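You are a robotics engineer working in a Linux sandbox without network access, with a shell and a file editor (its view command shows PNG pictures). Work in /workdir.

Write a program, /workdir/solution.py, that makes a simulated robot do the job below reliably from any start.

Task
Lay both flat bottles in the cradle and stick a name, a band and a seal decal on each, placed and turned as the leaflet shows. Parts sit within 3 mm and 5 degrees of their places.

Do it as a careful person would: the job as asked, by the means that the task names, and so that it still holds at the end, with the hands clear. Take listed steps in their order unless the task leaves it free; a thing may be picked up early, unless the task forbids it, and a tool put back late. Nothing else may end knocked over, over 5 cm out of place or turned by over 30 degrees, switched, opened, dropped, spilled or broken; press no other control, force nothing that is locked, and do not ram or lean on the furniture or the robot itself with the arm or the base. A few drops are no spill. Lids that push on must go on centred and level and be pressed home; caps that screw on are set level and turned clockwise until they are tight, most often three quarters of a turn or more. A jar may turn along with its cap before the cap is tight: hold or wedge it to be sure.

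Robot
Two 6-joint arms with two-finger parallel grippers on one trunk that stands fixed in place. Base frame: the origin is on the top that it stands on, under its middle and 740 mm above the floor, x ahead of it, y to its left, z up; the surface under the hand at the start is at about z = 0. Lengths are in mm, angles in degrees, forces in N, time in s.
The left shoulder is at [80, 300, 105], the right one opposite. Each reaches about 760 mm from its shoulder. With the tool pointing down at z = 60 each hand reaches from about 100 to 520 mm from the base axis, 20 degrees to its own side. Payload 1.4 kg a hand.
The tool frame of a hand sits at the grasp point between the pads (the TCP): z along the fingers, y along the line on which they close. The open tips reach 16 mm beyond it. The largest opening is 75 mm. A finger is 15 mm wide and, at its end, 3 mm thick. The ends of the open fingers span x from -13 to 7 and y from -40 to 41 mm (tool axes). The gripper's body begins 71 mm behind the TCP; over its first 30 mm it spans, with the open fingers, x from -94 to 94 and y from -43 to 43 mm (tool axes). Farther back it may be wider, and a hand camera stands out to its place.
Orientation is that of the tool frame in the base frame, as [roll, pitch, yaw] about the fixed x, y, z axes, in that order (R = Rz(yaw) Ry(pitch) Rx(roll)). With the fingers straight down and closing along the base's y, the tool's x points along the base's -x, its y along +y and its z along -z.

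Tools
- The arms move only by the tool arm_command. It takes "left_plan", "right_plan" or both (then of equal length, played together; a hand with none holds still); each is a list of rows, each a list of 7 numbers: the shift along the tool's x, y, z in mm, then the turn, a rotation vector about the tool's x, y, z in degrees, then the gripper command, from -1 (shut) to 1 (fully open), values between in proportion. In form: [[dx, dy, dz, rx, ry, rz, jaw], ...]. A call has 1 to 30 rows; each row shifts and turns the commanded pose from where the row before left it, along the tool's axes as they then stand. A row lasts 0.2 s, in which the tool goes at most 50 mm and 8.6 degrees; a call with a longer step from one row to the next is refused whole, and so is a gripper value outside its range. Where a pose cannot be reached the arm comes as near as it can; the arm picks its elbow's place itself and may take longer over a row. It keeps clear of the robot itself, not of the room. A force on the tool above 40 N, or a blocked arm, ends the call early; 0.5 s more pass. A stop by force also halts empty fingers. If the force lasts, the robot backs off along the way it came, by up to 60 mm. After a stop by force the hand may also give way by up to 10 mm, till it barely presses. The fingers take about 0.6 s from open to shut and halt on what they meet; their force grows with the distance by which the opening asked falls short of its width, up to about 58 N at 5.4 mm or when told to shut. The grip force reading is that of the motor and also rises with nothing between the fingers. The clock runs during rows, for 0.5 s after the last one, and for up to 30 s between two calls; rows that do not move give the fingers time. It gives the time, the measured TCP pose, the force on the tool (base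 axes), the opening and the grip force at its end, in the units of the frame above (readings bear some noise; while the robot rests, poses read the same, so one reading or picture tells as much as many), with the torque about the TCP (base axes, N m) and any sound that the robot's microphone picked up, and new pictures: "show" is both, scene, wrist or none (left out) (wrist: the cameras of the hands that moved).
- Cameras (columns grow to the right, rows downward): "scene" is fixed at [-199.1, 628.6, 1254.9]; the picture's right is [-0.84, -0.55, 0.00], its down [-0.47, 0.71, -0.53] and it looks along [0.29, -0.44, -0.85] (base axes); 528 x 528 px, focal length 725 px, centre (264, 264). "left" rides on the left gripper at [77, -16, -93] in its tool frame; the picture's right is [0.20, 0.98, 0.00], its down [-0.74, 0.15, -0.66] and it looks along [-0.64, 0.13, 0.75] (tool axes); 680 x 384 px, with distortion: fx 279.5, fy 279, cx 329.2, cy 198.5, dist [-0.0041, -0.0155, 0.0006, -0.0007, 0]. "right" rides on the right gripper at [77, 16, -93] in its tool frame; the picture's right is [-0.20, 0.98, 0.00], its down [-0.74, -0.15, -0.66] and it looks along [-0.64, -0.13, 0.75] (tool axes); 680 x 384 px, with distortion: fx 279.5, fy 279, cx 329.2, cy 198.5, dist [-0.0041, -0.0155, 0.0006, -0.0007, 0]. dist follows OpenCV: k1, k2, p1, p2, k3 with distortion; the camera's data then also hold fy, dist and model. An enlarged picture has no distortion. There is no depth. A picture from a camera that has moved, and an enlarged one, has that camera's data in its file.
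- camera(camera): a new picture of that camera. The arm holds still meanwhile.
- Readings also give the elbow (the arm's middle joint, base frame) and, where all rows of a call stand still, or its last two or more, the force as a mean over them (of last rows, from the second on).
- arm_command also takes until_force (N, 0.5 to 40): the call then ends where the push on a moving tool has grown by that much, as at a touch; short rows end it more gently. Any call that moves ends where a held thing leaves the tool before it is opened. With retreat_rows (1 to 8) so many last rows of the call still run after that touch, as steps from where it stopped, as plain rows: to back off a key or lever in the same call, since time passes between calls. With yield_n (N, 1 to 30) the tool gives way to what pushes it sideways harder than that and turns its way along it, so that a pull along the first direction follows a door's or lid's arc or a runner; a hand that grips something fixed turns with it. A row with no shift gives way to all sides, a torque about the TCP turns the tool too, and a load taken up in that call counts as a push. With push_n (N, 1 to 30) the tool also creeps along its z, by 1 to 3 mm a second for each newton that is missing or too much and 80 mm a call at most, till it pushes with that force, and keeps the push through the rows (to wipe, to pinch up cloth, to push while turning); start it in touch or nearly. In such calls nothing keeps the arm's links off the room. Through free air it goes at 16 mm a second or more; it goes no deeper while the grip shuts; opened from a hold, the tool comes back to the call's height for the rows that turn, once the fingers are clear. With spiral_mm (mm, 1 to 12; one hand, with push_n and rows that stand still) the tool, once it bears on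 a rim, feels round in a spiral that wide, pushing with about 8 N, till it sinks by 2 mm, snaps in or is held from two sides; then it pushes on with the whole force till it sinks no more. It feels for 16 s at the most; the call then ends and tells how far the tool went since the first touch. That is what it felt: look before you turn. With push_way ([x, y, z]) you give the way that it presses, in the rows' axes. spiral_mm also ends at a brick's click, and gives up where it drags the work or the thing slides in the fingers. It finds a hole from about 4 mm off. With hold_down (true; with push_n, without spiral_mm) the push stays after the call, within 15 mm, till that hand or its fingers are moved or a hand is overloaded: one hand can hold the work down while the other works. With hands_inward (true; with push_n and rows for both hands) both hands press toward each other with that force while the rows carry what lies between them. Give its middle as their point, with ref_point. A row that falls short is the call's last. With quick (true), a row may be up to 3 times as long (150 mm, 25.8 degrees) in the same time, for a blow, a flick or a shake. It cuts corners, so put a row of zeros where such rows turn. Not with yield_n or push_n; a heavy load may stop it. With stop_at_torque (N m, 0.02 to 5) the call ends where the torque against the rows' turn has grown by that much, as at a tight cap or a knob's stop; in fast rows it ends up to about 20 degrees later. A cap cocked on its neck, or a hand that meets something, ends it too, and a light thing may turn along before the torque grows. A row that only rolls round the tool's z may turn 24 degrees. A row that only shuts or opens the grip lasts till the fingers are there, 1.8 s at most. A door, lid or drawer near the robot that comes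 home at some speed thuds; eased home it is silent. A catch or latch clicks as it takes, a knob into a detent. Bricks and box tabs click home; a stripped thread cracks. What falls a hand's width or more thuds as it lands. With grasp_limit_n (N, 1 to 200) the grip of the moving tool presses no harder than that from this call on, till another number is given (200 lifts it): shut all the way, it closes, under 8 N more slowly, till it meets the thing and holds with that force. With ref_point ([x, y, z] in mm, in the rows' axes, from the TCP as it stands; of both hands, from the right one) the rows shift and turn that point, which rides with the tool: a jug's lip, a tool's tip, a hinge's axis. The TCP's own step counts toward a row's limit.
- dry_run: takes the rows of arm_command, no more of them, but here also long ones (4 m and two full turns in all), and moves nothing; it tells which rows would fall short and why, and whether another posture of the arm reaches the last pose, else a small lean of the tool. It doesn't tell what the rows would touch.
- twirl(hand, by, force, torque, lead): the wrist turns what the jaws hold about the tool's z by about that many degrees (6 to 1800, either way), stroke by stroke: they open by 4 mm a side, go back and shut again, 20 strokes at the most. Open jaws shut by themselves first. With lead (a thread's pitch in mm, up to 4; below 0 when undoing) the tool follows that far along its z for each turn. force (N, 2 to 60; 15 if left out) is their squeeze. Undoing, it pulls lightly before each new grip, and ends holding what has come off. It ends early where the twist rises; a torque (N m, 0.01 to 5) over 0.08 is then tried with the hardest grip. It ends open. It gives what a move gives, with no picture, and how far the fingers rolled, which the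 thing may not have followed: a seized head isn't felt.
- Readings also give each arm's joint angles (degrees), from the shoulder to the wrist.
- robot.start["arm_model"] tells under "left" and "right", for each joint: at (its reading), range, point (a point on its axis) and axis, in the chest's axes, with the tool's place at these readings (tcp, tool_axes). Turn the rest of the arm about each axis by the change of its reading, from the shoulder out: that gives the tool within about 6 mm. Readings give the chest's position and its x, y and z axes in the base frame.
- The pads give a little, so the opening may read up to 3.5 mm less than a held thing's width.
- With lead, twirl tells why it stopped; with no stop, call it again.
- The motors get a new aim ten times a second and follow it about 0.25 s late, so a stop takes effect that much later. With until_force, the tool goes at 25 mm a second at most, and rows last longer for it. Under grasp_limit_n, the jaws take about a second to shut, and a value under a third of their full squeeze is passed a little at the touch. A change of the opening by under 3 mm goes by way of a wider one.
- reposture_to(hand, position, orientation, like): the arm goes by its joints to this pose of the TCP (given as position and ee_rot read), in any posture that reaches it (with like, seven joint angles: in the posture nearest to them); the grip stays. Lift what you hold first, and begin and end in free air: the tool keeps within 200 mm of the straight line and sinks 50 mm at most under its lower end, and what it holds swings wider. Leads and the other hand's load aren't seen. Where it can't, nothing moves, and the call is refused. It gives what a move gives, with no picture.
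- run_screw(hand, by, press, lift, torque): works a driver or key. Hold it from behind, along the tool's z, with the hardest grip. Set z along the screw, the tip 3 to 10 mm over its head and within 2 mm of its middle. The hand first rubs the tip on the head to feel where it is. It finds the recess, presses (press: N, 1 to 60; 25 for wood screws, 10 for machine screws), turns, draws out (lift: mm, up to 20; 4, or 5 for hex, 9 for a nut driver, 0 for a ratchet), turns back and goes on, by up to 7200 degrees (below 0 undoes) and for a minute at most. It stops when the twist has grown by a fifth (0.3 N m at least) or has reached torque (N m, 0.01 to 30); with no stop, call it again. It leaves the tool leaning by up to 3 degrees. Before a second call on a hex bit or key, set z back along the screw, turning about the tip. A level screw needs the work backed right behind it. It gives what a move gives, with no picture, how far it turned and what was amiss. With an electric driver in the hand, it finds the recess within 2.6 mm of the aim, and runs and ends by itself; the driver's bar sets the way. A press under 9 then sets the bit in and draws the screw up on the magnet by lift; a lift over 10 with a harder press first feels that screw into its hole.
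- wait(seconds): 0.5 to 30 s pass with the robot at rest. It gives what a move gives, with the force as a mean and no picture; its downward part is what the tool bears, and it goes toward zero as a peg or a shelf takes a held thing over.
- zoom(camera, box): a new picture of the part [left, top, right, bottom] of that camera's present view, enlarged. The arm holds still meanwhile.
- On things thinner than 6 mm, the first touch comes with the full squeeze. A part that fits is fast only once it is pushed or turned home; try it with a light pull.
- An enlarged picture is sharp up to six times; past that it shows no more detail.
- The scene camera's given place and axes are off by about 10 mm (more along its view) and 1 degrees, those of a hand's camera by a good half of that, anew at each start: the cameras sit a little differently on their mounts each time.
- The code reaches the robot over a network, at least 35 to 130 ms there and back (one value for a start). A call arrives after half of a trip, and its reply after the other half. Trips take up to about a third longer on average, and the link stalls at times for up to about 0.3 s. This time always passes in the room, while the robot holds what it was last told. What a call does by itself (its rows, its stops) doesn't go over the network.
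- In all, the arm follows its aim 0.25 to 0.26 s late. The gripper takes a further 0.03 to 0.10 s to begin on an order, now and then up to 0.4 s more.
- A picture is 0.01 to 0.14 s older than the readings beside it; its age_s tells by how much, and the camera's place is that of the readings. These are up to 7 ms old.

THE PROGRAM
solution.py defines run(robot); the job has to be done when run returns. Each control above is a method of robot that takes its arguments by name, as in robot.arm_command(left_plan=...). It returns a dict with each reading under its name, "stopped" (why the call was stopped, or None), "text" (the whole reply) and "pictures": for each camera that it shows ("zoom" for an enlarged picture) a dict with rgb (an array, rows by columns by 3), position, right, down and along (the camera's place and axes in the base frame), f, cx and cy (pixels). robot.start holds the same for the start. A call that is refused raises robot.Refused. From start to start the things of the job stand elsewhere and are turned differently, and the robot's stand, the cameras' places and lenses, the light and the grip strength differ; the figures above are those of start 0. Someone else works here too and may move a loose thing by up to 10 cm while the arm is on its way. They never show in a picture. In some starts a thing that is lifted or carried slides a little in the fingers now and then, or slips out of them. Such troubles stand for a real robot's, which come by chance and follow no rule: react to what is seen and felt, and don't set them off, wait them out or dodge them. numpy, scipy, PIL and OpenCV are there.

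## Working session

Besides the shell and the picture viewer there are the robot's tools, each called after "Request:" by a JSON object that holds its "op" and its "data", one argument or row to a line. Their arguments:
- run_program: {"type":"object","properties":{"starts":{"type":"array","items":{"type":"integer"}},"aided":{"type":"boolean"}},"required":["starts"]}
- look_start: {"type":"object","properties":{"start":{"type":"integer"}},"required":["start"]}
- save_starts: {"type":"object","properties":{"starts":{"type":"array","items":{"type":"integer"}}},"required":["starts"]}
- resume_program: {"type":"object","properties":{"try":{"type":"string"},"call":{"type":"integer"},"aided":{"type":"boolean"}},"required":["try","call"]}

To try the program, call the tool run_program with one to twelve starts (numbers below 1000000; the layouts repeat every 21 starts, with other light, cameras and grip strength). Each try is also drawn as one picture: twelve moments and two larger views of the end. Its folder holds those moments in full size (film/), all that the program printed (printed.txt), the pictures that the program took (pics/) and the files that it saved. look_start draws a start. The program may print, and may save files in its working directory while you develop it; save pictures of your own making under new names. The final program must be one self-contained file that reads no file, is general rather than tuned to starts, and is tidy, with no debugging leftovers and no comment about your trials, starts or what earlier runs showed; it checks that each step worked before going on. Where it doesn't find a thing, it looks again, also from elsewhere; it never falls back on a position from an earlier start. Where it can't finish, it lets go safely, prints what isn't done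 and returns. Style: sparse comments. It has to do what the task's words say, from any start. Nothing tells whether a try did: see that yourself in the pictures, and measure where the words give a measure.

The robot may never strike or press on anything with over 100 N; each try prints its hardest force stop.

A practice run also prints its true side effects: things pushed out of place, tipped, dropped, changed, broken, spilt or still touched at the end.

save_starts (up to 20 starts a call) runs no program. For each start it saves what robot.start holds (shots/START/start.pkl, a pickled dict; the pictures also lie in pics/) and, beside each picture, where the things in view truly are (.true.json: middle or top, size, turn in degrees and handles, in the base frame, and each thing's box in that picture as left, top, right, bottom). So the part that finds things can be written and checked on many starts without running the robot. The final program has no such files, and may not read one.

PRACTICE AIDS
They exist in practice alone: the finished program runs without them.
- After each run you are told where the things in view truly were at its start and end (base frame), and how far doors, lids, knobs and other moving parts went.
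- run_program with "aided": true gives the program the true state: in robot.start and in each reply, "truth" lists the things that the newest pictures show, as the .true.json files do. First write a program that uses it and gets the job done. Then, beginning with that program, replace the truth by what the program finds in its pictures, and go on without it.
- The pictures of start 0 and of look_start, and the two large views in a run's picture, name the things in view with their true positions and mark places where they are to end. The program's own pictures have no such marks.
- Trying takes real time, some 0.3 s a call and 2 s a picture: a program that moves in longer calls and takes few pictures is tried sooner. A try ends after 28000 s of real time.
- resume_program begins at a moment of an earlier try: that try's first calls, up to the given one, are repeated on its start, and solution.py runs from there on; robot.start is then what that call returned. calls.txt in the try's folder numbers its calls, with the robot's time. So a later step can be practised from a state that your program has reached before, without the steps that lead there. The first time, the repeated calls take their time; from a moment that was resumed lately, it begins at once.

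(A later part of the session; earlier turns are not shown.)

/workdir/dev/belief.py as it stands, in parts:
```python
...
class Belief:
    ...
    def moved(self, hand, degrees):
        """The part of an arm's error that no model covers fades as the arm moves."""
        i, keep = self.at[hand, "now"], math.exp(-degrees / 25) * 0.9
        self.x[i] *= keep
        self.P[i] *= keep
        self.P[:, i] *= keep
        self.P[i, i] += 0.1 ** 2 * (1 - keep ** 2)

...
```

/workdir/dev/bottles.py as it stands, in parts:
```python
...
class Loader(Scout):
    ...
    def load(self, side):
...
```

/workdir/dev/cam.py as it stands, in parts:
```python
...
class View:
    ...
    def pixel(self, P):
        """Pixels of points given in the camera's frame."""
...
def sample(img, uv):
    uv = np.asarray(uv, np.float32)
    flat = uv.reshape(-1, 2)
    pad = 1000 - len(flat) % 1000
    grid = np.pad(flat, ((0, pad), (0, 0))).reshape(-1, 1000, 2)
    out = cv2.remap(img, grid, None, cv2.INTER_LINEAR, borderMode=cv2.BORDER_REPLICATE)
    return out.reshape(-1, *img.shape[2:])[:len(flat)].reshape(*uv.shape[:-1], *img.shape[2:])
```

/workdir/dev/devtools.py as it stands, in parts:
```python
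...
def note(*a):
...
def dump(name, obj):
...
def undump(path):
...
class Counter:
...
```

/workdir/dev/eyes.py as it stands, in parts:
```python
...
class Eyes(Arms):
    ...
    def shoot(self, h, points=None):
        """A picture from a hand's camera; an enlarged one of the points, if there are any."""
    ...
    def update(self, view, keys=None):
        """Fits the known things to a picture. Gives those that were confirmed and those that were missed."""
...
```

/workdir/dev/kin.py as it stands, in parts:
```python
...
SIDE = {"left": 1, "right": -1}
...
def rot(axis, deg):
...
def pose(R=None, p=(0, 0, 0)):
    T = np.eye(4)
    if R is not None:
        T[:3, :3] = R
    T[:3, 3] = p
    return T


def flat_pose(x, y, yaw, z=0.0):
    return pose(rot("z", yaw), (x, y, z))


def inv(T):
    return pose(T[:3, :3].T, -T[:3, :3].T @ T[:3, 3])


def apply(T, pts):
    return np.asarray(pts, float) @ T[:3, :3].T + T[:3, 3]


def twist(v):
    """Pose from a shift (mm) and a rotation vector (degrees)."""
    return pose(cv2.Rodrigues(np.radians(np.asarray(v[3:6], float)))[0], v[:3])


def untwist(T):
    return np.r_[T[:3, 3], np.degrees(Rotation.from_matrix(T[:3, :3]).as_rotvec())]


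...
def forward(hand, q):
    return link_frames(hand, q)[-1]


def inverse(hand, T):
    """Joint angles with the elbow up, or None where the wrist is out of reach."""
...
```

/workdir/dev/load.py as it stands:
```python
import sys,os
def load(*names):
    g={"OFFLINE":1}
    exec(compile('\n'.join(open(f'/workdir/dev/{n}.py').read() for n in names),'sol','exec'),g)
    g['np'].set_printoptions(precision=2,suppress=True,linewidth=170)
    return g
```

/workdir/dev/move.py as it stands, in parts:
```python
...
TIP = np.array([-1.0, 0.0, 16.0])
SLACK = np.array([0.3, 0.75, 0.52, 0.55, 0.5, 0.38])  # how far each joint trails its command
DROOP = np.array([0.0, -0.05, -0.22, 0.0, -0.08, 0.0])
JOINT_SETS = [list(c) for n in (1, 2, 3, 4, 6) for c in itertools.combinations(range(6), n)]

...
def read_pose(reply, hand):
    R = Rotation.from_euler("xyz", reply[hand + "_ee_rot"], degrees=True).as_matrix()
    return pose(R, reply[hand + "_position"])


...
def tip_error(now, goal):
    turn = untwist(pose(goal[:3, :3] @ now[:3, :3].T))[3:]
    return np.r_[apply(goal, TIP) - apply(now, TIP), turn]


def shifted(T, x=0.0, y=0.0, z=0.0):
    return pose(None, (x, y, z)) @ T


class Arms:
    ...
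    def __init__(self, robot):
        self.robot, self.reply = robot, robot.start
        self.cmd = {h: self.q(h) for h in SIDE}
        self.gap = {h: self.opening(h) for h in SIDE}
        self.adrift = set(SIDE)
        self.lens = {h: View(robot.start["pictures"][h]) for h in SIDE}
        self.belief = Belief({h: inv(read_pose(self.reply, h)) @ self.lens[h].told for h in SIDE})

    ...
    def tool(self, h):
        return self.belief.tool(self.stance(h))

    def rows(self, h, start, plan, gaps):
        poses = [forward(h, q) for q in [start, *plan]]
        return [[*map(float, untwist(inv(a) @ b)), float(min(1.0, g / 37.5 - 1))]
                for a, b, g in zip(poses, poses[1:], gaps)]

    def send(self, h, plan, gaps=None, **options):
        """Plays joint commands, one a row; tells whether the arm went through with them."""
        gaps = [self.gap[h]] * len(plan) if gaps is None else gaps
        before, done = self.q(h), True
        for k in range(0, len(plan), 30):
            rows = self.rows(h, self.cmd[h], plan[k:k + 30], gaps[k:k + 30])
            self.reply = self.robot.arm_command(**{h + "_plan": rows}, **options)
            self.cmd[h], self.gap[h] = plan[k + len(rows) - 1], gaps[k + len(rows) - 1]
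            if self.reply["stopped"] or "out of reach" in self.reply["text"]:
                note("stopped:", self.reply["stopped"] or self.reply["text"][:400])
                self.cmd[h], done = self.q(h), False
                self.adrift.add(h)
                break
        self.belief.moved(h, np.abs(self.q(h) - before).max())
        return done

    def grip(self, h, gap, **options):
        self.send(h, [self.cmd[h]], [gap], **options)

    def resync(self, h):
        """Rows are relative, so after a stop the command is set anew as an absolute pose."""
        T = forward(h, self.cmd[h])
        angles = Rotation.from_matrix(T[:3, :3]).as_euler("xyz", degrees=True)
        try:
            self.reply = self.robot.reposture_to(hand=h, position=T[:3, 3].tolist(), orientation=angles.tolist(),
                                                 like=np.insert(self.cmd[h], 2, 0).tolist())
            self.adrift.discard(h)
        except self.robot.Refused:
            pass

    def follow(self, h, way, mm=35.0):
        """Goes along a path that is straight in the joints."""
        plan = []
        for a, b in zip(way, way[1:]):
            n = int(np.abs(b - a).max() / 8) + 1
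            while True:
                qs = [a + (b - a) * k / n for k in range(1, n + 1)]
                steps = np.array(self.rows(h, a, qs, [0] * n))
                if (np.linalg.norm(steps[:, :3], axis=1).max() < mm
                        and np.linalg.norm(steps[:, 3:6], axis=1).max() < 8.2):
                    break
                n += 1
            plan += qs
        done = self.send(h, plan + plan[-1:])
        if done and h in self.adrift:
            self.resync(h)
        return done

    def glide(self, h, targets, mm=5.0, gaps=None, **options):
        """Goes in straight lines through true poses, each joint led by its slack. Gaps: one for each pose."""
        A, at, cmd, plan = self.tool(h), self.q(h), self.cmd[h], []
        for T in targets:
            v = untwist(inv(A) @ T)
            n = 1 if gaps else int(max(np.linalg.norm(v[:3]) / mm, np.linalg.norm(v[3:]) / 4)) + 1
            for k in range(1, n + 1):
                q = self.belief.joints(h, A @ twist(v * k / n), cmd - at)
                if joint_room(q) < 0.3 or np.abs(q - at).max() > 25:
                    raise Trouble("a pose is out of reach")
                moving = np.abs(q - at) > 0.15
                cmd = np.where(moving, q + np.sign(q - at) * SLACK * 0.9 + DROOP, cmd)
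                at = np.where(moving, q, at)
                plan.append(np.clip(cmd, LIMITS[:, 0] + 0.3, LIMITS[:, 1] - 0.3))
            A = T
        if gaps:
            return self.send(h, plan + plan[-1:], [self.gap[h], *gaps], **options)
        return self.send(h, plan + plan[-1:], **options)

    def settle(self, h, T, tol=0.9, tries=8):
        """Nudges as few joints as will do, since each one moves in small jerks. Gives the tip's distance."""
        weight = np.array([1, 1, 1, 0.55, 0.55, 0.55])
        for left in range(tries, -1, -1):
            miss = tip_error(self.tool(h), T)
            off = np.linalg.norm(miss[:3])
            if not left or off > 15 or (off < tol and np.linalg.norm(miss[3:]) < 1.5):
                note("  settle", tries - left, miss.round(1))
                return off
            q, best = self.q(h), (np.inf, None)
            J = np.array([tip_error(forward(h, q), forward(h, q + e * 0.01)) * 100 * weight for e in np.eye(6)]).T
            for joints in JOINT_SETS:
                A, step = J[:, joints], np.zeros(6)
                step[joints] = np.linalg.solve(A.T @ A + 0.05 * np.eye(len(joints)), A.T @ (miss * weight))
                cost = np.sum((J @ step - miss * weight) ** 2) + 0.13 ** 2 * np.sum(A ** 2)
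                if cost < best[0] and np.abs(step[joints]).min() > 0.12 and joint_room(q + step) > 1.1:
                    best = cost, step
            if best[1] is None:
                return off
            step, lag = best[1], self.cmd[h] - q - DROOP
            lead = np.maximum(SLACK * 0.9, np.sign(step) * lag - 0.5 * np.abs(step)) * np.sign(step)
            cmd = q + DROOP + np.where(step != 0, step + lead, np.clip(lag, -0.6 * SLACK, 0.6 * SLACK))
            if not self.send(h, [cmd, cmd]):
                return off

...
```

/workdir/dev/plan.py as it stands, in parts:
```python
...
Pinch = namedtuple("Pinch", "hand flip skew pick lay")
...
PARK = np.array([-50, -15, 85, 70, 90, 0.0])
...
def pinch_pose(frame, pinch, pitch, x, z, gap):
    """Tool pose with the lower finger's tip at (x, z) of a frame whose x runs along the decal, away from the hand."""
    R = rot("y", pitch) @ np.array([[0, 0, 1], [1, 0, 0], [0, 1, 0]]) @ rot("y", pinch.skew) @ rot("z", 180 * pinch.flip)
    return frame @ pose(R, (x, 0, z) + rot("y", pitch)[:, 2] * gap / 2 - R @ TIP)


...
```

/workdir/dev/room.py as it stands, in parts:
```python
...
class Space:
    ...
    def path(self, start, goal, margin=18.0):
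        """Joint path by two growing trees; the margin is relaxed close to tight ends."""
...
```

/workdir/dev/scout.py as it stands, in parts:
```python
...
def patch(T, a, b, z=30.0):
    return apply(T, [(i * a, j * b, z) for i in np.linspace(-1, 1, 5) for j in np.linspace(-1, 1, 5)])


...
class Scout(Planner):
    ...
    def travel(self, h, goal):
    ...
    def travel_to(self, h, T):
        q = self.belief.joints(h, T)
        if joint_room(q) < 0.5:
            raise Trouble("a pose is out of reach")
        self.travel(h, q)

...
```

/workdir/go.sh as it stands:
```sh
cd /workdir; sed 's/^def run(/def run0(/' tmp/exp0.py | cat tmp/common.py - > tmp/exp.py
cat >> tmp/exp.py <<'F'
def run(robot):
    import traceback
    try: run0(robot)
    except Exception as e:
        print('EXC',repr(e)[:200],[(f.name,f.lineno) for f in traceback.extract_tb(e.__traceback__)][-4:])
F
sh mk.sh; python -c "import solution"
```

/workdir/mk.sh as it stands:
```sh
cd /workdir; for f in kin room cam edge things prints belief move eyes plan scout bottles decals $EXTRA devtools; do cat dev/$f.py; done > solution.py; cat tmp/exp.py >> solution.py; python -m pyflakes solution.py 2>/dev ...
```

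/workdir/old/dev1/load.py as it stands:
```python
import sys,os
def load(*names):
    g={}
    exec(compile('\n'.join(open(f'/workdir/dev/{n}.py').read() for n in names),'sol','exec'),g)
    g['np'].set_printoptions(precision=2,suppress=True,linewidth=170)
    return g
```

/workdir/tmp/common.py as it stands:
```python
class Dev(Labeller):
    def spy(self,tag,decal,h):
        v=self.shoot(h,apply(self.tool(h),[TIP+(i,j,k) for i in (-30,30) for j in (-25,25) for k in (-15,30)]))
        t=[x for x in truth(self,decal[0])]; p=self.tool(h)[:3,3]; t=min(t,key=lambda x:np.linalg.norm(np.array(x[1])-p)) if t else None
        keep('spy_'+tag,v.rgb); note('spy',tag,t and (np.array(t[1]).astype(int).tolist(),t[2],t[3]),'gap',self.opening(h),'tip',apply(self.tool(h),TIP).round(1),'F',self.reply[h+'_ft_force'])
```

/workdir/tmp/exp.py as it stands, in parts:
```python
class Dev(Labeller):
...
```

```bash
cd /workdir && cat > tmp/exp0.py <<'E'
def run(robot):
    J=Dev(Counter(robot)); out=[]
    for h in SIDE: J.follow(h,[J.cmd[h],np.array([J.cmd[h][0],-12,93,83,90,0])])
    J.follow('right',[J.cmd['right'],PARK])
    h='left'; J.follow(h,[J.cmd[h],PARK])
    P=Pinch(h,0,0,0,0)
    q0=inverse(h,pinch_pose(flat_pose(130,60,-90,190),P,50,0,0,0)); J.travel(h,q0)
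    def rec(tag): out.append((tag,J.cmd[h]-q0,np.delete(np.array(J.reply[h+'_joint angles']),2)-q0,inverse(h,read_pose(J.reply,h))-q0,J.reply['t']))
    u=np.array([1,-1,1,-1,1,1.]); s=1
    for n,tail,opt in ((30,0,{}),(15,0,{}),(6,0,{}),(3,0,{}),(1,0,{}),(1,1,{}),(1,5,{}),(3,0,dict(until_force=30))):
        for k in range(16):
            c=J.cmd[h].copy(); plan=[c+s*u*0.3*(i+1)/n for i in range(n)]
            J.send(h,plan+plan[-1:]*tail,**opt); rec('n%d_%d%s'%(n,tail,'u' if opt else ''))
        s=-s
    dump('fr',out)
E
sh go.sh
```

```text
(no output)
```

Request:
{"op": "run_program", "data": {
  "starts": [12],
  "aided": true
}}

```text
start 12: the program ran to its end; ended at 313 s after 135 calls; force stops 0; side effects: none; picture: runs/037_start12/film.png
truly, at the start (base frame, mm): flat red bottle middle [271.0, 341.0, 17.0], turned -68.0 degrees; band decal middle [255.0, 206.0, 75.0], turned 18.0 degrees; name decal middle [273.0, 169.0, 75.0], turned -72.0 degrees; blue seal decal middle [282.0, 124.0, 75.0], turned 18.0 degrees; flat red bottle middle [115.0, -485.0, 17.0], turned -79.0 degrees; band decal middle [268.0, -185.0, 75.0], turned 9.0 degrees; name decal middle [281.0, -224.0, 75.0], turned -81.0 degrees; green seal decal middle [282.0, -270.0, 75.0], turned 9.0 degrees; decal feeder middle [313.0, -222.0, 38.0], turned -81.0 degrees; decal feeder middle [305.0, 176.0, 38.0], turned -72.0 degrees; name decal carton middle [560.0, -390.0, 35.0], turned -87.0 degrees; decal squeegee middle [315.0, -60.0, 30.0], turned -90.0 degrees; leaflet middle [530.0, -24.0, 133.0], turned -89.0 degrees; seal decal carton middle [550.0, -565.0, 35.0], turned -95.0 degrees
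truly, at the end (base frame, mm): flat red bottle middle [271.0, 341.0, 17.0], turned -68.0 degrees; band decal middle [255.0, 206.0, 75.0], turned 18.0 degrees; name decal middle [273.0, 169.0, 75.0], turned -72.0 degrees; blue seal decal middle [282.0, 124.0, 75.0], turned 18.0 degrees; flat red bottle middle [115.0, -485.0, 17.0], turned -79.0 degrees; band decal middle [268.0, -185.0, 75.0], turned 9.0 degrees; name decal middle [281.0, -224.0, 75.0], turned -81.0 degrees; green seal decal middle [282.0, -270.0, 75.0], turned 9.0 degrees; decal feeder middle [305.0, 176.0, 38.0], turned -72.0 degrees; decal feeder middle [313.0, -222.0, 38.0], turned -81.0 degrees; seal decal carton middle [550.0, -565.0, 35.0], turned -95.0 degrees; name decal carton middle [560.0, -390.0, 35.0], turned -87.0 degrees; leaflet middle [530.0, -24.0, 133.0], turned -89.0 degrees
```

```bash
cd /workdir && python - <<'E'
import pickle,numpy as np
np.set_printoptions(precision=2,suppress=True,linewidth=170)
out=pickle.load(open('runs/037_start12/fr.pkl','rb'))
u=np.array([1,-1,1,-1,1,1.])
tags=list(dict.fromkeys(o[0] for o in out))
for n,tag in enumerate(tags):
    X=[o for o in out if o[0]==tag]; s=1 if n%2==0 else -1
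    L=np.array([(o[1]-o[3])*u*s for o in X]); print(tag,'mean',L[6:].mean(0),'std',L[6:].std(0),'dt',round(X[-1][4]-X[-2][4],1))
    for j in (0,1,2,3): print('    J%d'%(j+1),' '.join('%3d'%round(100*v) for v in L[:,j]))
E
```

```text
n30_0 mean [4.06 0.71 0.86 0.79 4.07 3.5 ] std [1.06 0.12 0.14 0.09 1.1  0.86] dt 6.6
    J1  49 108 116 142 180 229 247 289 312 349 375 400 465 498 538 582
    J2  38  39  52  39  41  61  45  77  77  57  80  60  75  75  80  85
    J3  54  63  44  60  66  65  58  79  93  85  74  75  95  98  88 112
    J4  55  67  73  60  67  68  64  75  77  81  77  66  84  87  83  96
n15_0 mean [-3.69 -0.11  0.15  0.11 -4.22 -3.07] std [0.52 0.18 0.16 0.29 0.45 0.43] dt 3.7
    J1 -550 -513 -497 -465 -489 -467 -442 -400 -388 -400 -401 -401 -372 -300 -306 -278
    J2 -49 -27 -26  -1 -31 -10  -9 -12   6  16 -19 -21  -3 -54 -15   0
    J3 -65 -40  -5  19   4   6  11  24  28  47  -1  -8  -1   5  13  32
    J4 -44 -22   7  35  40  29  44  13  28  47  25 -39 -41  -2  13  26
n6_0 mean [2.32 1.11 1.64 1.75 4.02 1.69] std [0.4  0.19 0.2  0.19 0.24 0.3 ] dt 1.9
    J1 300 309 241 227 254 300 267 247 259 284 246 200 247 236 149 183
    J2  45  76  86 114  83 114 131  87 102 133 108  79 106 132 100 129
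    J3  25  53  77 105 107 139 170 130 161 188 149 136 168 190 165 188
    J4  26  51  74 108 128 163 192 146 180 203 168 142 180 190 164 187
n3_0 mean [-0.34 -0.62 -0.75 -0.04 -2.09 -0.14] std [0.24 0.24 0.19 0.13 0.2  0.16] dt 1.2
    J1 -158 -148 -127 -112 -86 -47 -16 -84 -48 -47 -36 -25 -52 -11 -24   1
    J2 -99 -70 -74 -65 -37 -45 -17 -42 -64 -86 -44 -87 -69 -43 -97 -68
    J3 -163 -131 -100 -86 -59 -71 -41 -60 -65 -104 -72 -67 -88 -61 -107 -80
    J4 -162 -131 -96 -74 -44 -38  -6  -3  14 -19   7   6 -18  11 -29  -1
n1_0 mean [1.25 1.47 2.09 1.67 3.25 0.84] std [0.27 0.2  0.19 0.18 0.26 0.15] dt 0.9
    J1  29  32  72 118 120 129 121  68 103 125 130 126 129 122 162 168
    J2  98 110 142 155 132 159 181 146 160 128 159 147 169 118 149 117
    J3 110 133 166 188 194 222 245 211 227 188 215 194 220 186 216 186
    J4  31  58  91 114 124 153 191 176 189 156 180 134 165 146 177 154
n1_1 mean [-0.49 -0.73 -0.75  0.07 -2.23 -0.16] std [0.21 0.18 0.18 0.14 0.26 0.14] dt 1.1
    J1 -123 -93 -62 -102 -75 -83 -53 -103 -41 -49 -18 -58 -32 -42 -52 -41
    J2 -108 -76 -107 -88 -48 -74 -45 -78 -83 -92 -65 -87 -68 -41 -97 -74
    J3 -159 -129 -117 -104 -75 -76 -49 -90 -93 -88 -74 -81 -67 -42 -100 -70
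    J4 -125 -97 -63 -47 -18  -8  20  -2   3  -8  19  10  13  27 -23  10
n1_5 mean [1.45 1.62 2.28 1.82 3.52 0.97] std [0.27 0.17 0.18 0.15 0.26 0.18] dt 1.9
    J1  56  58  83 119  58  83 113  93 133 125 146 161 161 178 160 177
    J2 106 126 157 178 162 131 160 159 188 152 177 157 180 149 170 128
    J3 103 132 163 193 216 201 228 214 241 207 231 236 255 226 246 193
    J4  20  46  74 107 128 144 172 160 191 164 192 193 205 182 198 163
n3_0u mean [-0.22 -0.85 -1.06 -0.06 -2.03  0.  ] std [0.3  0.19 0.19 0.19 0.24 0.21] dt 1.2
    J1 -147 -82 -93 -49 -49 -108 -61 -33 -20 -53 -47 -43 -16  10  33  12
    J2 -98 -91 -109 -72 -58 -80 -120 -65 -77 -63 -105 -92 -66 -101 -91 -71
    J3 -163 -140 -119 -91 -83 -105 -134 -100 -109 -93 -106 -102 -75 -140 -119 -86
    J4 -133 -115 -78 -45 -26 -25 -23  17 -15   0 -17  -4  26 -38 -17  15
```

```bash
cd /workdir && cat > tmp/exp0.py <<'E'
def run(robot):
    J=Dev(Counter(robot)); out=[]
    for h in SIDE: J.follow(h,[J.cmd[h],np.array([J.cmd[h][0],-12,93,83,90,0])])
    J.follow('right',[J.cmd['right'],PARK])
    h='left'; J.follow(h,[J.cmd[h],PARK])
    P=Pinch(h,0,0,0,0)
    q0=inverse(h,pinch_pose(flat_pose(230,160,-90,230),P,70,0,0,0)); J.travel(h,q0)
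    for ax in (0,1,2,3,5):
        for st in (0.02,0.04,0.06,0.14,0.16):
            if ax>2: st/=4
            row=[0.0]*6+[1.0]; row[ax]=2 if ax<3 else 1
            r=robot.arm_command(left_plan=[row]*3); A=read_pose(r,h)
            row[ax]=st
            for k in range(4): r=robot.arm_command(left_plan=[row]*30)
            note(ax,st,round(st*120,2),untwist(inv(A)@read_pose(r,h)))
            J.cmd[h]=q0; J.resync(h)
    note(r['text'])
E
sh go.sh
```

```text
(no output)
```

Request:
{"op": "run_program", "data": {
  "starts": [12],
  "aided": true
}}

```text
start 12: the program ran to its end; ended at 10 s after 6 calls; force stops 0; side effects: none; picture: runs/038_start12/film.png
truly, at the start (base frame, mm): flat red bottle middle [271.0, 341.0, 17.0], turned -68.0 degrees; band decal middle [255.0, 206.0, 75.0], turned 18.0 degrees; name decal middle [273.0, 169.0, 75.0], turned -72.0 degrees; blue seal decal middle [282.0, 124.0, 75.0], turned 18.0 degrees; flat red bottle middle [115.0, -485.0, 17.0], turned -79.0 degrees; band decal middle [268.0, -185.0, 75.0], turned 9.0 degrees; name decal middle [281.0, -224.0, 75.0], turned -81.0 degrees; green seal decal middle [282.0, -270.0, 75.0], turned 9.0 degrees; decal feeder middle [313.0, -222.0, 38.0], turned -81.0 degrees; decal feeder middle [305.0, 176.0, 38.0], turned -72.0 degrees; name decal carton middle [560.0, -390.0, 35.0], turned -87.0 degrees; decal squeegee middle [315.0, -60.0, 30.0], turned -90.0 degrees; leaflet middle [530.0, -24.0, 133.0], turned -89.0 degrees; seal decal carton middle [550.0, -565.0, 35.0], turned -95.0 degrees
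truly, at the end (base frame, mm): flat red bottle middle [271.0, 341.0, 17.0], turned -68.0 degrees; flat red bottle middle [115.0, -485.0, 17.0], turned -79.0 degrees; band decal middle [268.0, -185.0, 75.0], turned 9.0 degrees; name decal middle [281.0, -224.0, 75.0], turned -81.0 degrees; green seal decal middle [282.0, -270.0, 75.0], turned 9.0 degrees; decal feeder middle [313.0, -222.0, 38.0], turned -81.0 degrees; seal decal carton middle [550.0, -565.0, 35.0], turned -95.0 degrees; name decal carton middle [560.0, -390.0, 35.0], turned -87.0 degrees; decal feeder middle [305.0, 176.0, 38.0], turned -72.0 degrees
EXC Trouble('there is no free way for the left arm') [('run', 1712), ('run0', 1699), ('travel', 1270)]
```

```bash
cd /workdir && cat runs/038_start12/log.txt; tail -3 runs/038_start12/calls.txt | cut -c1-400
```

```text
4 5.4 s reposture_to
5 7.9 s arm_command
6 10.3 s arm_commandcat: runs/038_start12/log.txt: No such file or directory
```

```bash
cd /workdir && sed -i 's/flat_pose(230,160,-90,230),P,70/flat_pose(150,80,-90,200),P,55/' tmp/exp0.py && sh go.sh
```

```text
(no output)
```

Request:
{"op": "run_program", "data": {
  "starts": [12],
  "aided": true
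}}

```text
start 12: the program ran to its end; ended at 737 s after 157 calls; force stops 0; side effects: none; picture: runs/039_start12/film.png
truly, at the start (base frame, mm): flat red bottle middle [271.0, 341.0, 17.0], turned -68.0 degrees; band decal middle [255.0, 206.0, 75.0], turned 18.0 degrees; name decal middle [273.0, 169.0, 75.0], turned -72.0 degrees; blue seal decal middle [282.0, 124.0, 75.0], turned 18.0 degrees; flat red bottle middle [115.0, -485.0, 17.0], turned -79.0 degrees; band decal middle [268.0, -185.0, 75.0], turned 9.0 degrees; name decal middle [281.0, -224.0, 75.0], turned -81.0 degrees; green seal decal middle [282.0, -270.0, 75.0], turned 9.0 degrees; decal feeder middle [313.0, -222.0, 38.0], turned -81.0 degrees; decal feeder middle [305.0, 176.0, 38.0], turned -72.0 degrees; name decal carton middle [560.0, -390.0, 35.0], turned -87.0 degrees; decal squeegee middle [315.0, -60.0, 30.0], turned -90.0 degrees; leaflet middle [530.0, -24.0, 133.0], turned -89.0 degrees; seal decal carton middle [550.0, -565.0, 35.0], turned -95.0 degrees
truly, at the end (base frame, mm): flat red bottle middle [271.0, 341.0, 17.0], turned -68.0 degrees; band decal middle [255.0, 206.0, 75.0], turned 18.0 degrees; name decal middle [273.0, 169.0, 75.0], turned -72.0 degrees; blue seal decal middle [282.0, 124.0, 75.0], turned 18.0 degrees; flat red bottle middle [115.0, -485.0, 17.0], turned -79.0 degrees; band decal middle [268.0, -185.0, 75.0], turned 9.0 degrees; name decal middle [281.0, -224.0, 75.0], turned -81.0 degrees; green seal decal middle [282.0, -270.0, 75.0], turned 9.0 degrees; decal feeder middle [305.0, 176.0, 38.0], turned -72.0 degrees; decal feeder middle [313.0, -222.0, 38.0], turned -81.0 degrees; seal decal carton middle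 [550.0, -565.0, 35.0], turned -95.0 degrees; leaflet middle [530.0, -24.0, 133.0], turned -89.0 degrees; name decal carton middle [560.0, -390.0, 35.0], turned -87.0 degrees
```

```bash
cd /workdir && cat runs/039_start12/log.txt
```

```text
7 0 0.02 2.4 [ 0.19 -0.63  0.9   0.1  -0.08 -0.06]
8 0 0.04 4.8 [ 0.8  -0.16 -0.11  0.    0.06 -0.08]
9 0 0.06 7.2 [12.49 -1.53  1.94  0.1  -0.19 -0.25]
10 0 0.14 16.8 [12.   -1.13  1.92  0.1  -0.    0.  ]
11 0 0.16 19.2 [22.49 -1.85  3.39  0.3  -0.08 -0.06]
12 1 0.02 2.4 [ 0.19  1.79 -1.2  -0.3   0.08  0.06]
13 1 0.04 4.8 [-0.21  1.54 -1.   -0.2   0.08  0.06]
14 1 0.06 7.2 [-0.24 12.63 -0.54  0.1  -0.14  0.03]
15 1 0.14 16.8 [-1.63 10.9   1.81  0.3  -0.5   0.02]
16 1 0.16 19.2 [-0.9  22.25  1.74  0.5  -0.5  -0.34]
17 2 0.02 2.4 [-0.2  -0.77  0.93  0.2  -0.14  0.03]
18 2 0.04 4.8 [-0.1  -0.38  1.08  0.1  -0.08 -0.06]
19 2 0.06 7.2 [-1.   -0.43 11.86 -0.2  -0.3  -0.09]
20 2 0.14 16.8 [-1.8   1.54 10.79 -0.5  -0.25  0.19]
21 2 0.16 19.2 [-0.04 -0.31 23.99 -0.2  -0.16 -0.11]
22 3 0.005 0.6 [ 0.5   1.08 -0.02  1.4  -0.22 -0.02]
23 3 0.01 1.2 [-0.5  -0.42 -0.27  1.4  -0.   -0.  ]
24 3 0.015 1.8 [-0.5  -0.5   0.04  1.7   0.11 -0.17]
25 3 0.035 4.2 [-1.   -0.55 -0.82  4.5  -0.51  0.28]
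26 3 0.04 4.8 [-0.7   0.74 -0.6   4.7  -0.5   0.06]
27 5 0.005 0.6 [ 0.24  0.79 -1.15 -0.33  0.09  1.28]
28 5 0.01 1.2 [ 1.3   0.07 -1.25 -0.23  0.25  1.39]
29 5 0.015 1.8 [ 0.75  1.09 -0.92 -0.23  0.17  1.33]
30 5 0.035 4.2 [ 1.23  2.81 -2.39 -0.51  0.33  4.97]
31 5 0.04 4.8 [ 1.15  3.5  -1.07 -0.32  0.04  5.38]
32 t: 736.4
left_position: [151.6, 87.7, 214.4]
left_ee_rot: [145.2, -4.4, -6.4]
left_ft_force: [0.5, -0.9, 0.7]
left_moment: [0.01, -0.04, 0.02]
left_finger_gap: 75.0
left_gripper_force: 0.0
left_joint angles: [66.7, -39.8, 0.0, 119.9, 67.2, 76.8, -117.2]
left_elbow: [1.2, 437.1, 308.2]
right_position: [241.7, -516.1, 288.2]
right_ee_rot: [-179.8, 40.1, 130.3]
right_ft_force: [0.0, 0.5, -0.9]
right_moment: [-0.02, -0.02, 0.03]
right_finger_gap: 75.0
right_gripper_force: 0.1
right_joint angles: [-49.8, -15.0, 0.0, 85.0, 69.9, 90.2, 0.0]
right_elbow: [28.9, -263.0, 360.1]
left joints allow a turn about the tool's z of: [0.0, -260.0]
chest position: [0.1, -0.0, 105.0]
chest axes: [[1.0, 0.0, 0.0], [0.0, 1.0, 0.0], [0.0, 0.0, 1.0]]
```

```bash
cd /workdir && python - <<'E'
import re
s=open('dev/move.py').read()
s=s.replace('''        self.cmd = {h: self.q(h) for h in SIDE}
''','''        self.cmd = {h: self.q(h) for h in SIDE}
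''')
old=s[s.index('    def rows(self'):s.index('    def grip(self')]
new='''    def rows(self, h, start, plan, gaps):
        """Rows as the robot rounds them, and the command that they truly lead to."""
        aim, rows = forward(h, start), []
        for q, gap in zip(plan, gaps):
            v = untwist(inv(aim) @ forward(h, q))
            v = np.r_[v[:3].round(1), v[3:].round(2)]
            aim = aim @ twist(v)
            rows.append([*map(float, v), float(min(1.0, gap / 37.5 - 1))])
        end = inverse(h, aim)
        return rows, plan[-1] if end is None or np.abs(end - plan[-1]).max() > 0.5 else end

    def send(self, h, plan, gaps=None, **options):
        """Plays joint commands, one a row; tells whether the arm went through with them."""
        gaps = [self.gap[h]] * len(plan) if gaps is None else gaps
        before, done = self.q(h), True
        for k in range(0, len(plan), 30):
            rows, self.cmd[h] = self.rows(h, self.cmd[h], plan[k:k + 30], gaps[k:k + 30])
            self.reply = self.robot.arm_command(**{h + "_plan": rows}, **options)
            self.gap[h] = gaps[k + len(rows) - 1]
            if self.reply["stopped"] or "out of reach" in self.reply["text"]:
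                note("stopped:", self.reply["stopped"] or self.reply["text"][:400])
                self.cmd[h], done = self.q(h), False
                self.adrift.add(h)
                break
        self.belief.moved(h, np.abs(self.q(h) - before).max())
        return done

'''
s=s.replace(old,new)
s=s.replace('''        angles = Rotation.from_matrix(T[:3, :3]).as_euler("xyz", degrees=True)
        try:
            self.reply = self.robot.reposture_to(hand=h, position=T[:3, 3].tolist(), orientation=angles.tolist(),
                                                 like=np.insert(self.cmd[h], 2, 0).tolist())
            self.adrift.discard(h)
''','''        position, angles = T[:3, 3].round(), Rotation.from_matrix(T[:3, :3]).as_euler("xyz", degrees=True).round(1)
        q = inverse(h, pose(Rotation.from_euler("xyz", angles, degrees=True).as_matrix(), position))
        if q is None:
            return
        try:
            self.reply = self.robot.reposture_to(hand=h, position=position.tolist(), orientation=angles.tolist(),
                                                 like=np.insert(q, 2, 0).tolist())
            self.cmd[h] = q
            self.adrift.discard(h)
''')
s=s.replace("steps = np.array(self.rows(h, a, qs, [0] * n))","steps = np.array(self.rows(h, a, qs, [0] * n)[0])")
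open('dev/move.py','w').write(s)
E
cat > tmp/exp0.py <<'E'
def run(robot):
    J=Dev(Counter(robot)); out=[]
    for h in SIDE: J.follow(h,[J.cmd[h],np.array([J.cmd[h][0],-12,93,83,90,0])])
    J.follow('right',[J.cmd['right'],PARK])
    h='left'; J.follow(h,[J.cmd[h],PARK])
    P=Pinch(h,0,0,0,0)
    q0=inverse(h,pinch_pose(flat_pose(130,60,-90,190),P,50,0,0,0)); J.travel(h,q0)
    def rec(tag): out.append((tag,J.cmd[h]-q0,np.delete(np.array(J.reply[h+'_joint angles']),2)-q0,inverse(h,read_pose(J.reply,h))-q0,J.reply['t']))
    u=np.array([1,-1,1,-1,1,1.]); s=1
    for n,tail,d in ((10,0,0.2),(10,0,0.2),(1,0,0.2),(1,0,0.2),(1,0,0.1),(1,0,0.1),(1,1,0.7),(1,1,0.7),(7,0,0.7),(7,0,0.7),(0,0,0.2),(0,0,0.2)):
        for k in range(24 if d<0.5 else 10):
            c=J.cmd[h].copy(); plan=[c+s*u*d*(i+1)/n for i in range(n)]
            if n: J.send(h,plan+plan[-1:]*tail)
            else: J.cmd[h]=c+s*u*d; J.resync(h)
            rec('n%d_%d_%.1f %d'%(n,tail,d,s))
        s=-s
    dump('fr',out)
E
sh go.sh
cat > tmp/fr4.py <<'E'
import pickle,numpy as np,glob
np.set_printoptions(precision=2,suppress=True,linewidth=170)
out=pickle.load(open(sorted(glob.glob('runs/*/fr.pkl'))[-1],'rb'))
u=np.array([1,-1,1,-1,1,1.])
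tags=list(dict.fromkeys(o[0] for o in out))
for n,tag in enumerate(tags):
    X=[o for o in out if o[0]==tag]; s=int(tag.split()[1])
    L=np.array([(o[1]-o[3])*u*s for o in X]); k=len(L)//2; print(tag,'mean',L[k:].mean(0),'std',L[k:].std(0))
    if s>0:
      for j in (0,1,2,4): print('    J%d'%(j+1),' '.join('%3d'%round(100*v) for v in L[:,j]))
E
```

```text
(no output)
```

Request:
{"op": "run_program", "data": {
  "starts": [12],
  "aided": true
}}

```text
start 12: the program ran to its end; ended at 332 s after 239 calls; force stops 0; side effects: none; picture: runs/040_start12/film.png
truly, at the start (base frame, mm): flat red bottle middle [271.0, 341.0, 17.0], turned -68.0 degrees; band decal middle [255.0, 206.0, 75.0], turned 18.0 degrees; name decal middle [273.0, 169.0, 75.0], turned -72.0 degrees; blue seal decal middle [282.0, 124.0, 75.0], turned 18.0 degrees; flat red bottle middle [115.0, -485.0, 17.0], turned -79.0 degrees; band decal middle [268.0, -185.0, 75.0], turned 9.0 degrees; name decal middle [281.0, -224.0, 75.0], turned -81.0 degrees; green seal decal middle [282.0, -270.0, 75.0], turned 9.0 degrees; decal feeder middle [313.0, -222.0, 38.0], turned -81.0 degrees; decal feeder middle [305.0, 176.0, 38.0], turned -72.0 degrees; name decal carton middle [560.0, -390.0, 35.0], turned -87.0 degrees; decal squeegee middle [315.0, -60.0, 30.0], turned -90.0 degrees; leaflet middle [530.0, -24.0, 133.0], turned -89.0 degrees; seal decal carton middle [550.0, -565.0, 35.0], turned -95.0 degrees
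truly, at the end (base frame, mm): flat red bottle middle [271.0, 341.0, 17.0], turned -68.0 degrees; band decal middle [255.0, 206.0, 75.0], turned 18.0 degrees; name decal middle [273.0, 169.0, 75.0], turned -72.0 degrees; blue seal decal middle [282.0, 124.0, 75.0], turned 18.0 degrees; flat red bottle middle [115.0, -485.0, 17.0], turned -79.0 degrees; band decal middle [268.0, -185.0, 75.0], turned 9.0 degrees; name decal middle [281.0, -224.0, 75.0], turned -81.0 degrees; green seal decal middle [282.0, -270.0, 75.0], turned 9.0 degrees; decal feeder middle [305.0, 176.0, 38.0], turned -72.0 degrees; decal feeder middle [313.0, -222.0, 38.0], turned -81.0 degrees; seal decal carton middle [550.0, -565.0, 35.0], turned -95.0 degrees; name decal carton middle [560.0, -390.0, 35.0], turned -87.0 degrees; leaflet middle [530.0, -24.0, 133.0], turned -89.0 degrees
```

```bash
cd /workdir && python tmp/fr4.py
```

```text
n10_0_0.2 1 mean [0.33 0.29 0.41 0.72 0.55 0.33] std [0.24 0.16 0.14 0.17 0.18 0.21]
    J1  24  23  -1  19  -3   8  20 -48 -27   5  53  64  67  55  58  11  45  18  14  14  33  72   9   2
    J2  31  18  30  47  30  32  48  49  20  40   7  21  39  28  51   6  22  43  -1  12  30  47  23  45
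    J3  61  22  29  52  24  45  63  47  24  41   6  21  37  44  63  26  24  46  26  41  57  61  22  41
    J5  26  21   6  26   6  23  32   5  -6  21  60  81  82  52  61  38  60  55  45  51  64  88  29  30
n10_0_0.2 -1 mean [0.04 0.49 0.68 0.66 0.24 0.1 ] std [0.17 0.13 0.11 0.14 0.16 0.18]
n1_0_0.2 1 mean [0.02 0.36 0.45 0.72 0.11 0.09] std [0.33 0.15 0.12 0.18 0.25 0.24]
    J1  10   4  22  41  66 -51 -31 -17   1   9  44 -23  -5 -21 -19 -58 -31 -22   2  25  47  26  35  49
    J2 -11  -6  13  34  44  37  56  74  45  51  45  18  37  41  45  43  69  37  34   8  36  10  30  47
    J3 -41 -22  -4  18  29  50  66  85  59  71  70  26  45  49  31  31  54  43  58  35  61  23  45  64
    J5  -8  -9  11  30  62 -25  -5   4  26  33  64 -25  -6   5  -9 -20  -4 -19   5  30  50   5  32  62
n1_0_0.2 -1 mean [0.27 0.49 0.81 0.89 0.45 0.32] std [0.24 0.18 0.19 0.13 0.23 0.17]
n1_0_0.1 1 mean [-0.17  0.45  0.63  0.66  0.07 -0.06] std [0.34 0.14 0.22 0.18 0.27 0.25]
    J1 -50 -31  -8   4 -12   7   9 -21 -15  -8   1  48  26  13  22   6  12 -35 -77 -66 -57 -20 -11 -12
    J2 -33 -38 -27 -25 -22 -12  -9  -8   3  22  33  42  50  40  49  39  62  52  48  56  67  11  29  39
    J3 -62 -57 -49 -38 -24 -14  -5   5  15  31  41  45  56  57  65  69  89  93  68  78  89  16  35  43
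    J5 -58 -39 -27 -16 -15   1   8  13  15  22  31  59  48  20  30  24  37  -2 -46 -29 -19   2  10   7
n1_0_0.1 -1 mean [0.35 0.48 0.65 0.65 0.51 0.32] std [0.22 0.28 0.19 0.17 0.15 0.12]
n1_1_0.7 1 mean [0.27 0.42 0.72 1.05 0.53 0.35] std [0.21 0.06 0.08 0.11 0.19 0.21]
    J1  31  73  41  60  90  45  21  58   3   9
    J2  15  24   3  23  13  33  40  47  38  51
    J3  30  24  26  39  48  59  74  83  72  71
    J5  12  76  68  90 119  62  53  84  30  36
n1_1_0.7 -1 mean [0.13 0.52 0.6  0.54 0.36 0.27] std [0.29 0.34 0.23 0.19 0.28 0.2 ]
n7_0_0.7 1 mean [0.37 0.42 0.48 0.78 0.66 0.48] std [0.2  0.18 0.15 0.19 0.22 0.15]
    J1  34  19  37 -28  -6  41  38  59  48  -1
    J2 -19  37  -1  43  23  24  58  47  64  17
    J3  -9  58  22  30  43  39  63  50  64  23
    J5  37  41  71   3  27  67  71  92  75  25
n7_0_0.7 -1 mean [0.38 0.32 0.62 0.77 0.49 0.43] std [0.18 0.22 0.13 0.08 0.2  0.17]
n0_0_0.2 1 mean [0.33 0.27 0.44 0.8  0.56 0.43] std [0.11 0.16 0.15 0.17 0.09 0.11]
    J1  -4  -1  23  43  58  12  28  43  38  49  55  53  58  40  19  23  31  20  26  35  34  39  46  22
    J2 -25 -39 -16   5  25  28  47  67  13  31  48   1  27  42   8  35  50   9  27  40  -6  20  38  39
    J3 -45 -30  -7  17  37  48  66  87  43  61  76   9  33  50  27  54  69  27  45  59  15  39  57  55
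    J5 -19  -9  25  48  69  11  32  53  51  62  70  62  67  59  44  50  59  42  54  64  55  62  72  45
n0_0_0.2 -1 mean [0.33 0.44 0.71 0.88 0.43 0.28] std [0.19 0.14 0.15 0.15 0.25 0.17]
```

```bash
cd /workdir && cat > tmp/exp0.py <<'E'
def run(robot):
    J=Dev(Counter(robot)); out=[]
    for h in SIDE: J.follow(h,[J.cmd[h],np.array([J.cmd[h][0],-12,93,83,90,0])])
    J.follow('right',[J.cmd['right'],PARK])
    h='left'; J.follow(h,[J.cmd[h],PARK])
    P=Pinch(h,0,0,0,0)
    q0=inverse(h,pinch_pose(flat_pose(250,170,-70,125),P,70,0,0,0))
    T=pose(rot('z',-20)@rot('y',180),(250,170,130)); q0=inverse(h,T); J.travel(h,q0)
    pts=patch(flat_pose(273,169,0),30,30,75)
    u=np.array([1,-1,1,-1,1,1.])
    for k in range(30):
        c=J.cmd[h].copy()
        J.send(h,[c+u*0.1]*(1 if k<20 else 4))
        v=J.shoot(h,pts)
        out.append((J.cmd[h]-q0,J.q(h)-q0,v))
    dump('pj',out)
E
sh go.sh
```

```text
(no output)
```

Request:
{"op": "run_program", "data": {
  "starts": [12],
  "aided": true
}}

```text
start 12: the program ran to its end; ended at 51 s after 67 calls; force stops 0; side effects: none; picture: runs/041_start12/film.png
truly, at the start (base frame, mm): flat red bottle middle [271.0, 341.0, 17.0], turned -68.0 degrees; band decal middle [255.0, 206.0, 75.0], turned 18.0 degrees; name decal middle [273.0, 169.0, 75.0], turned -72.0 degrees; blue seal decal middle [282.0, 124.0, 75.0], turned 18.0 degrees; flat red bottle middle [115.0, -485.0, 17.0], turned -79.0 degrees; band decal middle [268.0, -185.0, 75.0], turned 9.0 degrees; name decal middle [281.0, -224.0, 75.0], turned -81.0 degrees; green seal decal middle [282.0, -270.0, 75.0], turned 9.0 degrees; decal feeder middle [313.0, -222.0, 38.0], turned -81.0 degrees; decal feeder middle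 [305.0, 176.0, 38.0], turned -72.0 degrees; name decal carton middle [560.0, -390.0, 35.0], turned -87.0 degrees; decal squeegee middle [315.0, -60.0, 30.0], turned -90.0 degrees; leaflet middle [530.0, -24.0, 133.0], turned -89.0 degrees; seal decal carton middle [550.0, -565.0, 35.0], turned -95.0 degrees
truly, at the end (base frame, mm): flat red bottle middle [271.0, 341.0, 17.0], turned -68.0 degrees; band decal middle [255.0, 206.0, 75.0], turned 18.0 degrees; name decal middle [273.0, 169.0, 75.0], turned -72.0 degrees; blue seal decal middle [282.0, 124.0, 75.0], turned 18.0 degrees; flat red bottle middle [115.0, -485.0, 17.0], turned -79.0 degrees; band decal middle [268.0, -185.0, 75.0], turned 9.0 degrees; name decal middle [281.0, -224.0, 75.0], turned -81.0 degrees; green seal decal middle [282.0, -270.0, 75.0], turned 9.0 degrees; decal feeder middle [305.0, 176.0, 38.0], turned -72.0 degrees; decal squeegee middle [315.0, -60.0, 30.0], turned -90.0 degrees; leaflet middle [530.0, -24.0, 133.0], turned -89.0 degrees; decal feeder middle [313.0, -222.0, 38.0], turned -81.0 degrees; seal decal carton middle [550.0, -565.0, 35.0], turned -95.0 degrees; name decal carton middle [560.0, -390.0, 35.0], turned -87.0 degrees
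```

```bash
cd /workdir && cat > tmp/pj.py <<'E'
import sys; sys.path.insert(0,'dev')
from load import load
g=load('kin','room','cam','edge','things','prints','belief','move','eyes','plan','scout','bottles','decals','devtools'); globals().update(g)
import glob
D=undump(sorted(glob.glob('runs/*/pj.pkl'))[-1])
p=np.dstack([*np.meshgrid(np.arange(230,320,.25),np.arange(125,215,.25)),np.full((360,360),75.)])
def rect(v,C): return sample(v.rgb.mean(2).astype(np.float32),v.pixel(apply(inv(C),p)))
v0=D[0][2]; A=rect(v0,v0.told); win=cv2.createHanningWindow((360,360),cv2.CV_32F)
for c,q,v in D:
    a=np.array(cv2.phaseCorrelate(A.copy(),rect(v,v.told),win)[0])/4
    print((c-q)[[0,1,2,4]],'told move',(v.told[:3,3]-v0.told[:3,3]).round(1),'residual with reading',a.round(2))
cv2.imwrite('tmp/a.png',A)
E
python tmp/pj.py
```

```text
[ 0.28  0.56 -0.5   0.37] told move [0. 0. 0.] residual with reading [0. 0.]
[ 0.4   0.38 -0.38  0.5 ] told move [-0.4  0.5  0.1] residual with reading [-0.44  0.44]
[ 0.52  0.28 -0.31  0.6 ] told move [-0.2  0.4 -0.1] residual with reading [-0.19  0.29]
[ 0.22  0.16 -0.19  0.36] told move [-1.1 -1.3 -0.1] residual with reading [0.27 0.27]
[ 0.22  0.05 -0.06  0.5 ] told move [-1.2 -1.3 -0.1] residual with reading [0.24 0.24]
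[ 0.31  0.   -0.01  0.43] told move [-1.6 -1.6 -0.2] residual with reading [ 0.26 -0.17]
[ 0.14 -0.15  0.15  0.53] told move [-2.  -2.2 -0.2] residual with reading [0.31 0.1 ]
[ 0.25 -0.25  0.26  0.63] told move [-2.1 -2.2 -0.2] residual with reading [0.28 0.13]
[ 0.35 -0.36  0.37  0.73] told move [-2.1 -2.2 -0.2] residual with reading [0.3  0.14]
[ 0.43 -0.34  0.38  0.6 ] told move [-2.  -2.  -0.3] residual with reading [0.53 0.17]
[ 0.43 -0.48  0.39  0.77] told move [-2.5 -1.8 -0.4] residual with reading [0.69 0.58]
[ 0.27 -0.43  0.16  0.38] told move [-3.7 -1.8 -1.3] residual with reading [ 1.07 -0.04]
[ 0.37 -0.53  0.26  0.48] told move [-3.7 -1.9 -1.3] residual with reading [ 1.08 -0.12]
[ 0.47 -0.58  0.37  0.58] told move [-3.7 -1.9 -1.3] residual with reading [ 1.12 -0.11]
[ 0.56 -0.75  0.48  0.68] told move [-3.8 -2.1 -1.4] residual with reading [ 1.11 -0.21]
[ 0.46 -0.66  0.47  0.46] told move [-4.5 -3.2 -1.8] residual with reading [ 1.06 -0.23]
[ 0.42 -0.65  0.27  0.53] told move [-5.8 -2.9 -2.4] residual with reading [ 1.25 -0.11]
[ 0.52 -0.75  0.37  0.63] told move [-5.8 -2.9 -2.4] residual with reading [ 1.29 -0.1 ]
[ 0.32 -0.63  0.38  0.38] told move [-6.5 -3.4 -2.4] residual with reading [ 1.32 -0.08]
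[ 0.43 -0.73  0.49  0.49] told move [-6.5 -3.4 -2.4] residual with reading [ 1.36 -0.09]
[ 0.49 -0.83  0.58  0.62] told move [-6.5 -3.6 -2.7] residual with reading [ 1.31 -0.08]
[ 0.28 -0.68  0.41  0.39] told move [-7.5 -4.1 -3.7] residual with reading [ 1.35 -0.31]
[ 0.39 -0.78  0.45  0.49] told move [-7.6 -4.1 -3.7] residual with reading [ 1.34 -0.3 ]
[ 0.46 -0.66  0.31  0.59] told move [-8.4 -3.8 -4.1] residual with reading [ 1.49 -0.38]
[ 0.57 -0.75  0.41  0.7 ] told move [-8.4 -3.8 -4.1] residual with reading [ 1.54 -0.36]
[ 0.13 -0.56  0.44  0.5 ] told move [-10.1  -5.   -3.8] residual with reading [ 1.77 -0.29]
[ 0.19 -0.66  0.49  0.61] told move [-10.2  -5.   -3.8] residual with reading [ 1.79 -0.3 ]
[ 0.28 -0.49  0.38  0.41] told move [-10.5  -5.7  -4.8] residual with reading [ 1.56 -0.51]
[ 0.26 -0.59  0.48  0.5 ] told move [-10.9  -6.1  -4.8] residual with reading [ 1.59 -0.44]
[ 0.26 -0.71  0.32  0.61] told move [-11.3  -6.   -5.8] residual with reading [ 1.84 -0.17][ WARN:0@1.127] global loadsave.cpp:1063 imwrite_ Unsupported depth image for selected encoder is fallbacked to CV_8U.
```

```bash
cd /workdir && python - <<'E'
s=open('dev/move.py').read()
s=s.replace('''SLACK = np.array([0.3, 0.75, 0.52, 0.55, 0.5, 0.38])  # how far each joint trails its command
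DROOP = np.array([0.0, -0.05, -0.22, 0.0, -0.08, 0.0])
''','''SLACK = np.array([0.25, 0.45, 0.5, 0.65, 0.35, 0.27])  # how far each joint trails its command
DROOP = np.array([0.0, 0.0, -0.1, 0.0, 0.0, 0.0])
''')
s=s.replace("np.sign(q - at) * SLACK * 0.9 + DROOP","np.sign(q - at) * SLACK + DROOP")
s=s.replace("lead = np.maximum(SLACK * 0.9, np.sign(step)","lead = np.maximum(SLACK, np.sign(step)")
open('dev/move.py','w').write(s)
E
cat > tmp/exp0.py <<'E'
def run(robot):
    J=Dev(Counter(robot)); out=[]; rng=np.random.default_rng(1)
    for h in SIDE: J.follow(h,[J.cmd[h],np.array([J.cmd[h][0],-12,93,83,90,0])]); J.follow(h,[J.cmd[h],PARK])
    send=J.send
    def logged(h,plan,*a,**k):
        q,c=J.q(h),J.cmd[h]; r=send(h,plan,*a,**k); out.append((h,len(plan),q,c,J.q(h),J.cmd[h])); return r
    J.send=logged
    for h,s in SIDE.items():
        P=Pinch(h,0,0,0,0)
        for T in (pinch_pose(flat_pose(130,60*s,-90*s,150),P,50,0,0,0),pinch_pose(flat_pose(230,230*s,0,150),P,55,0,0,0),pose(rot('y',180),(170,60*s,150))):
            try: J.travel_to(h,T)
            except Trouble as e: note('skip',e); continue
            for k in range(10):
                G=shifted(T,*rng.uniform(-5,5,3)); J.glide(h,[G],2); note(h,'glide',tip_error(J.tool(h),G).round(1)); J.settle(h,G,0.9,8)
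    dump('fr',out)
E
sh go.sh
```

```text
(no output)
```

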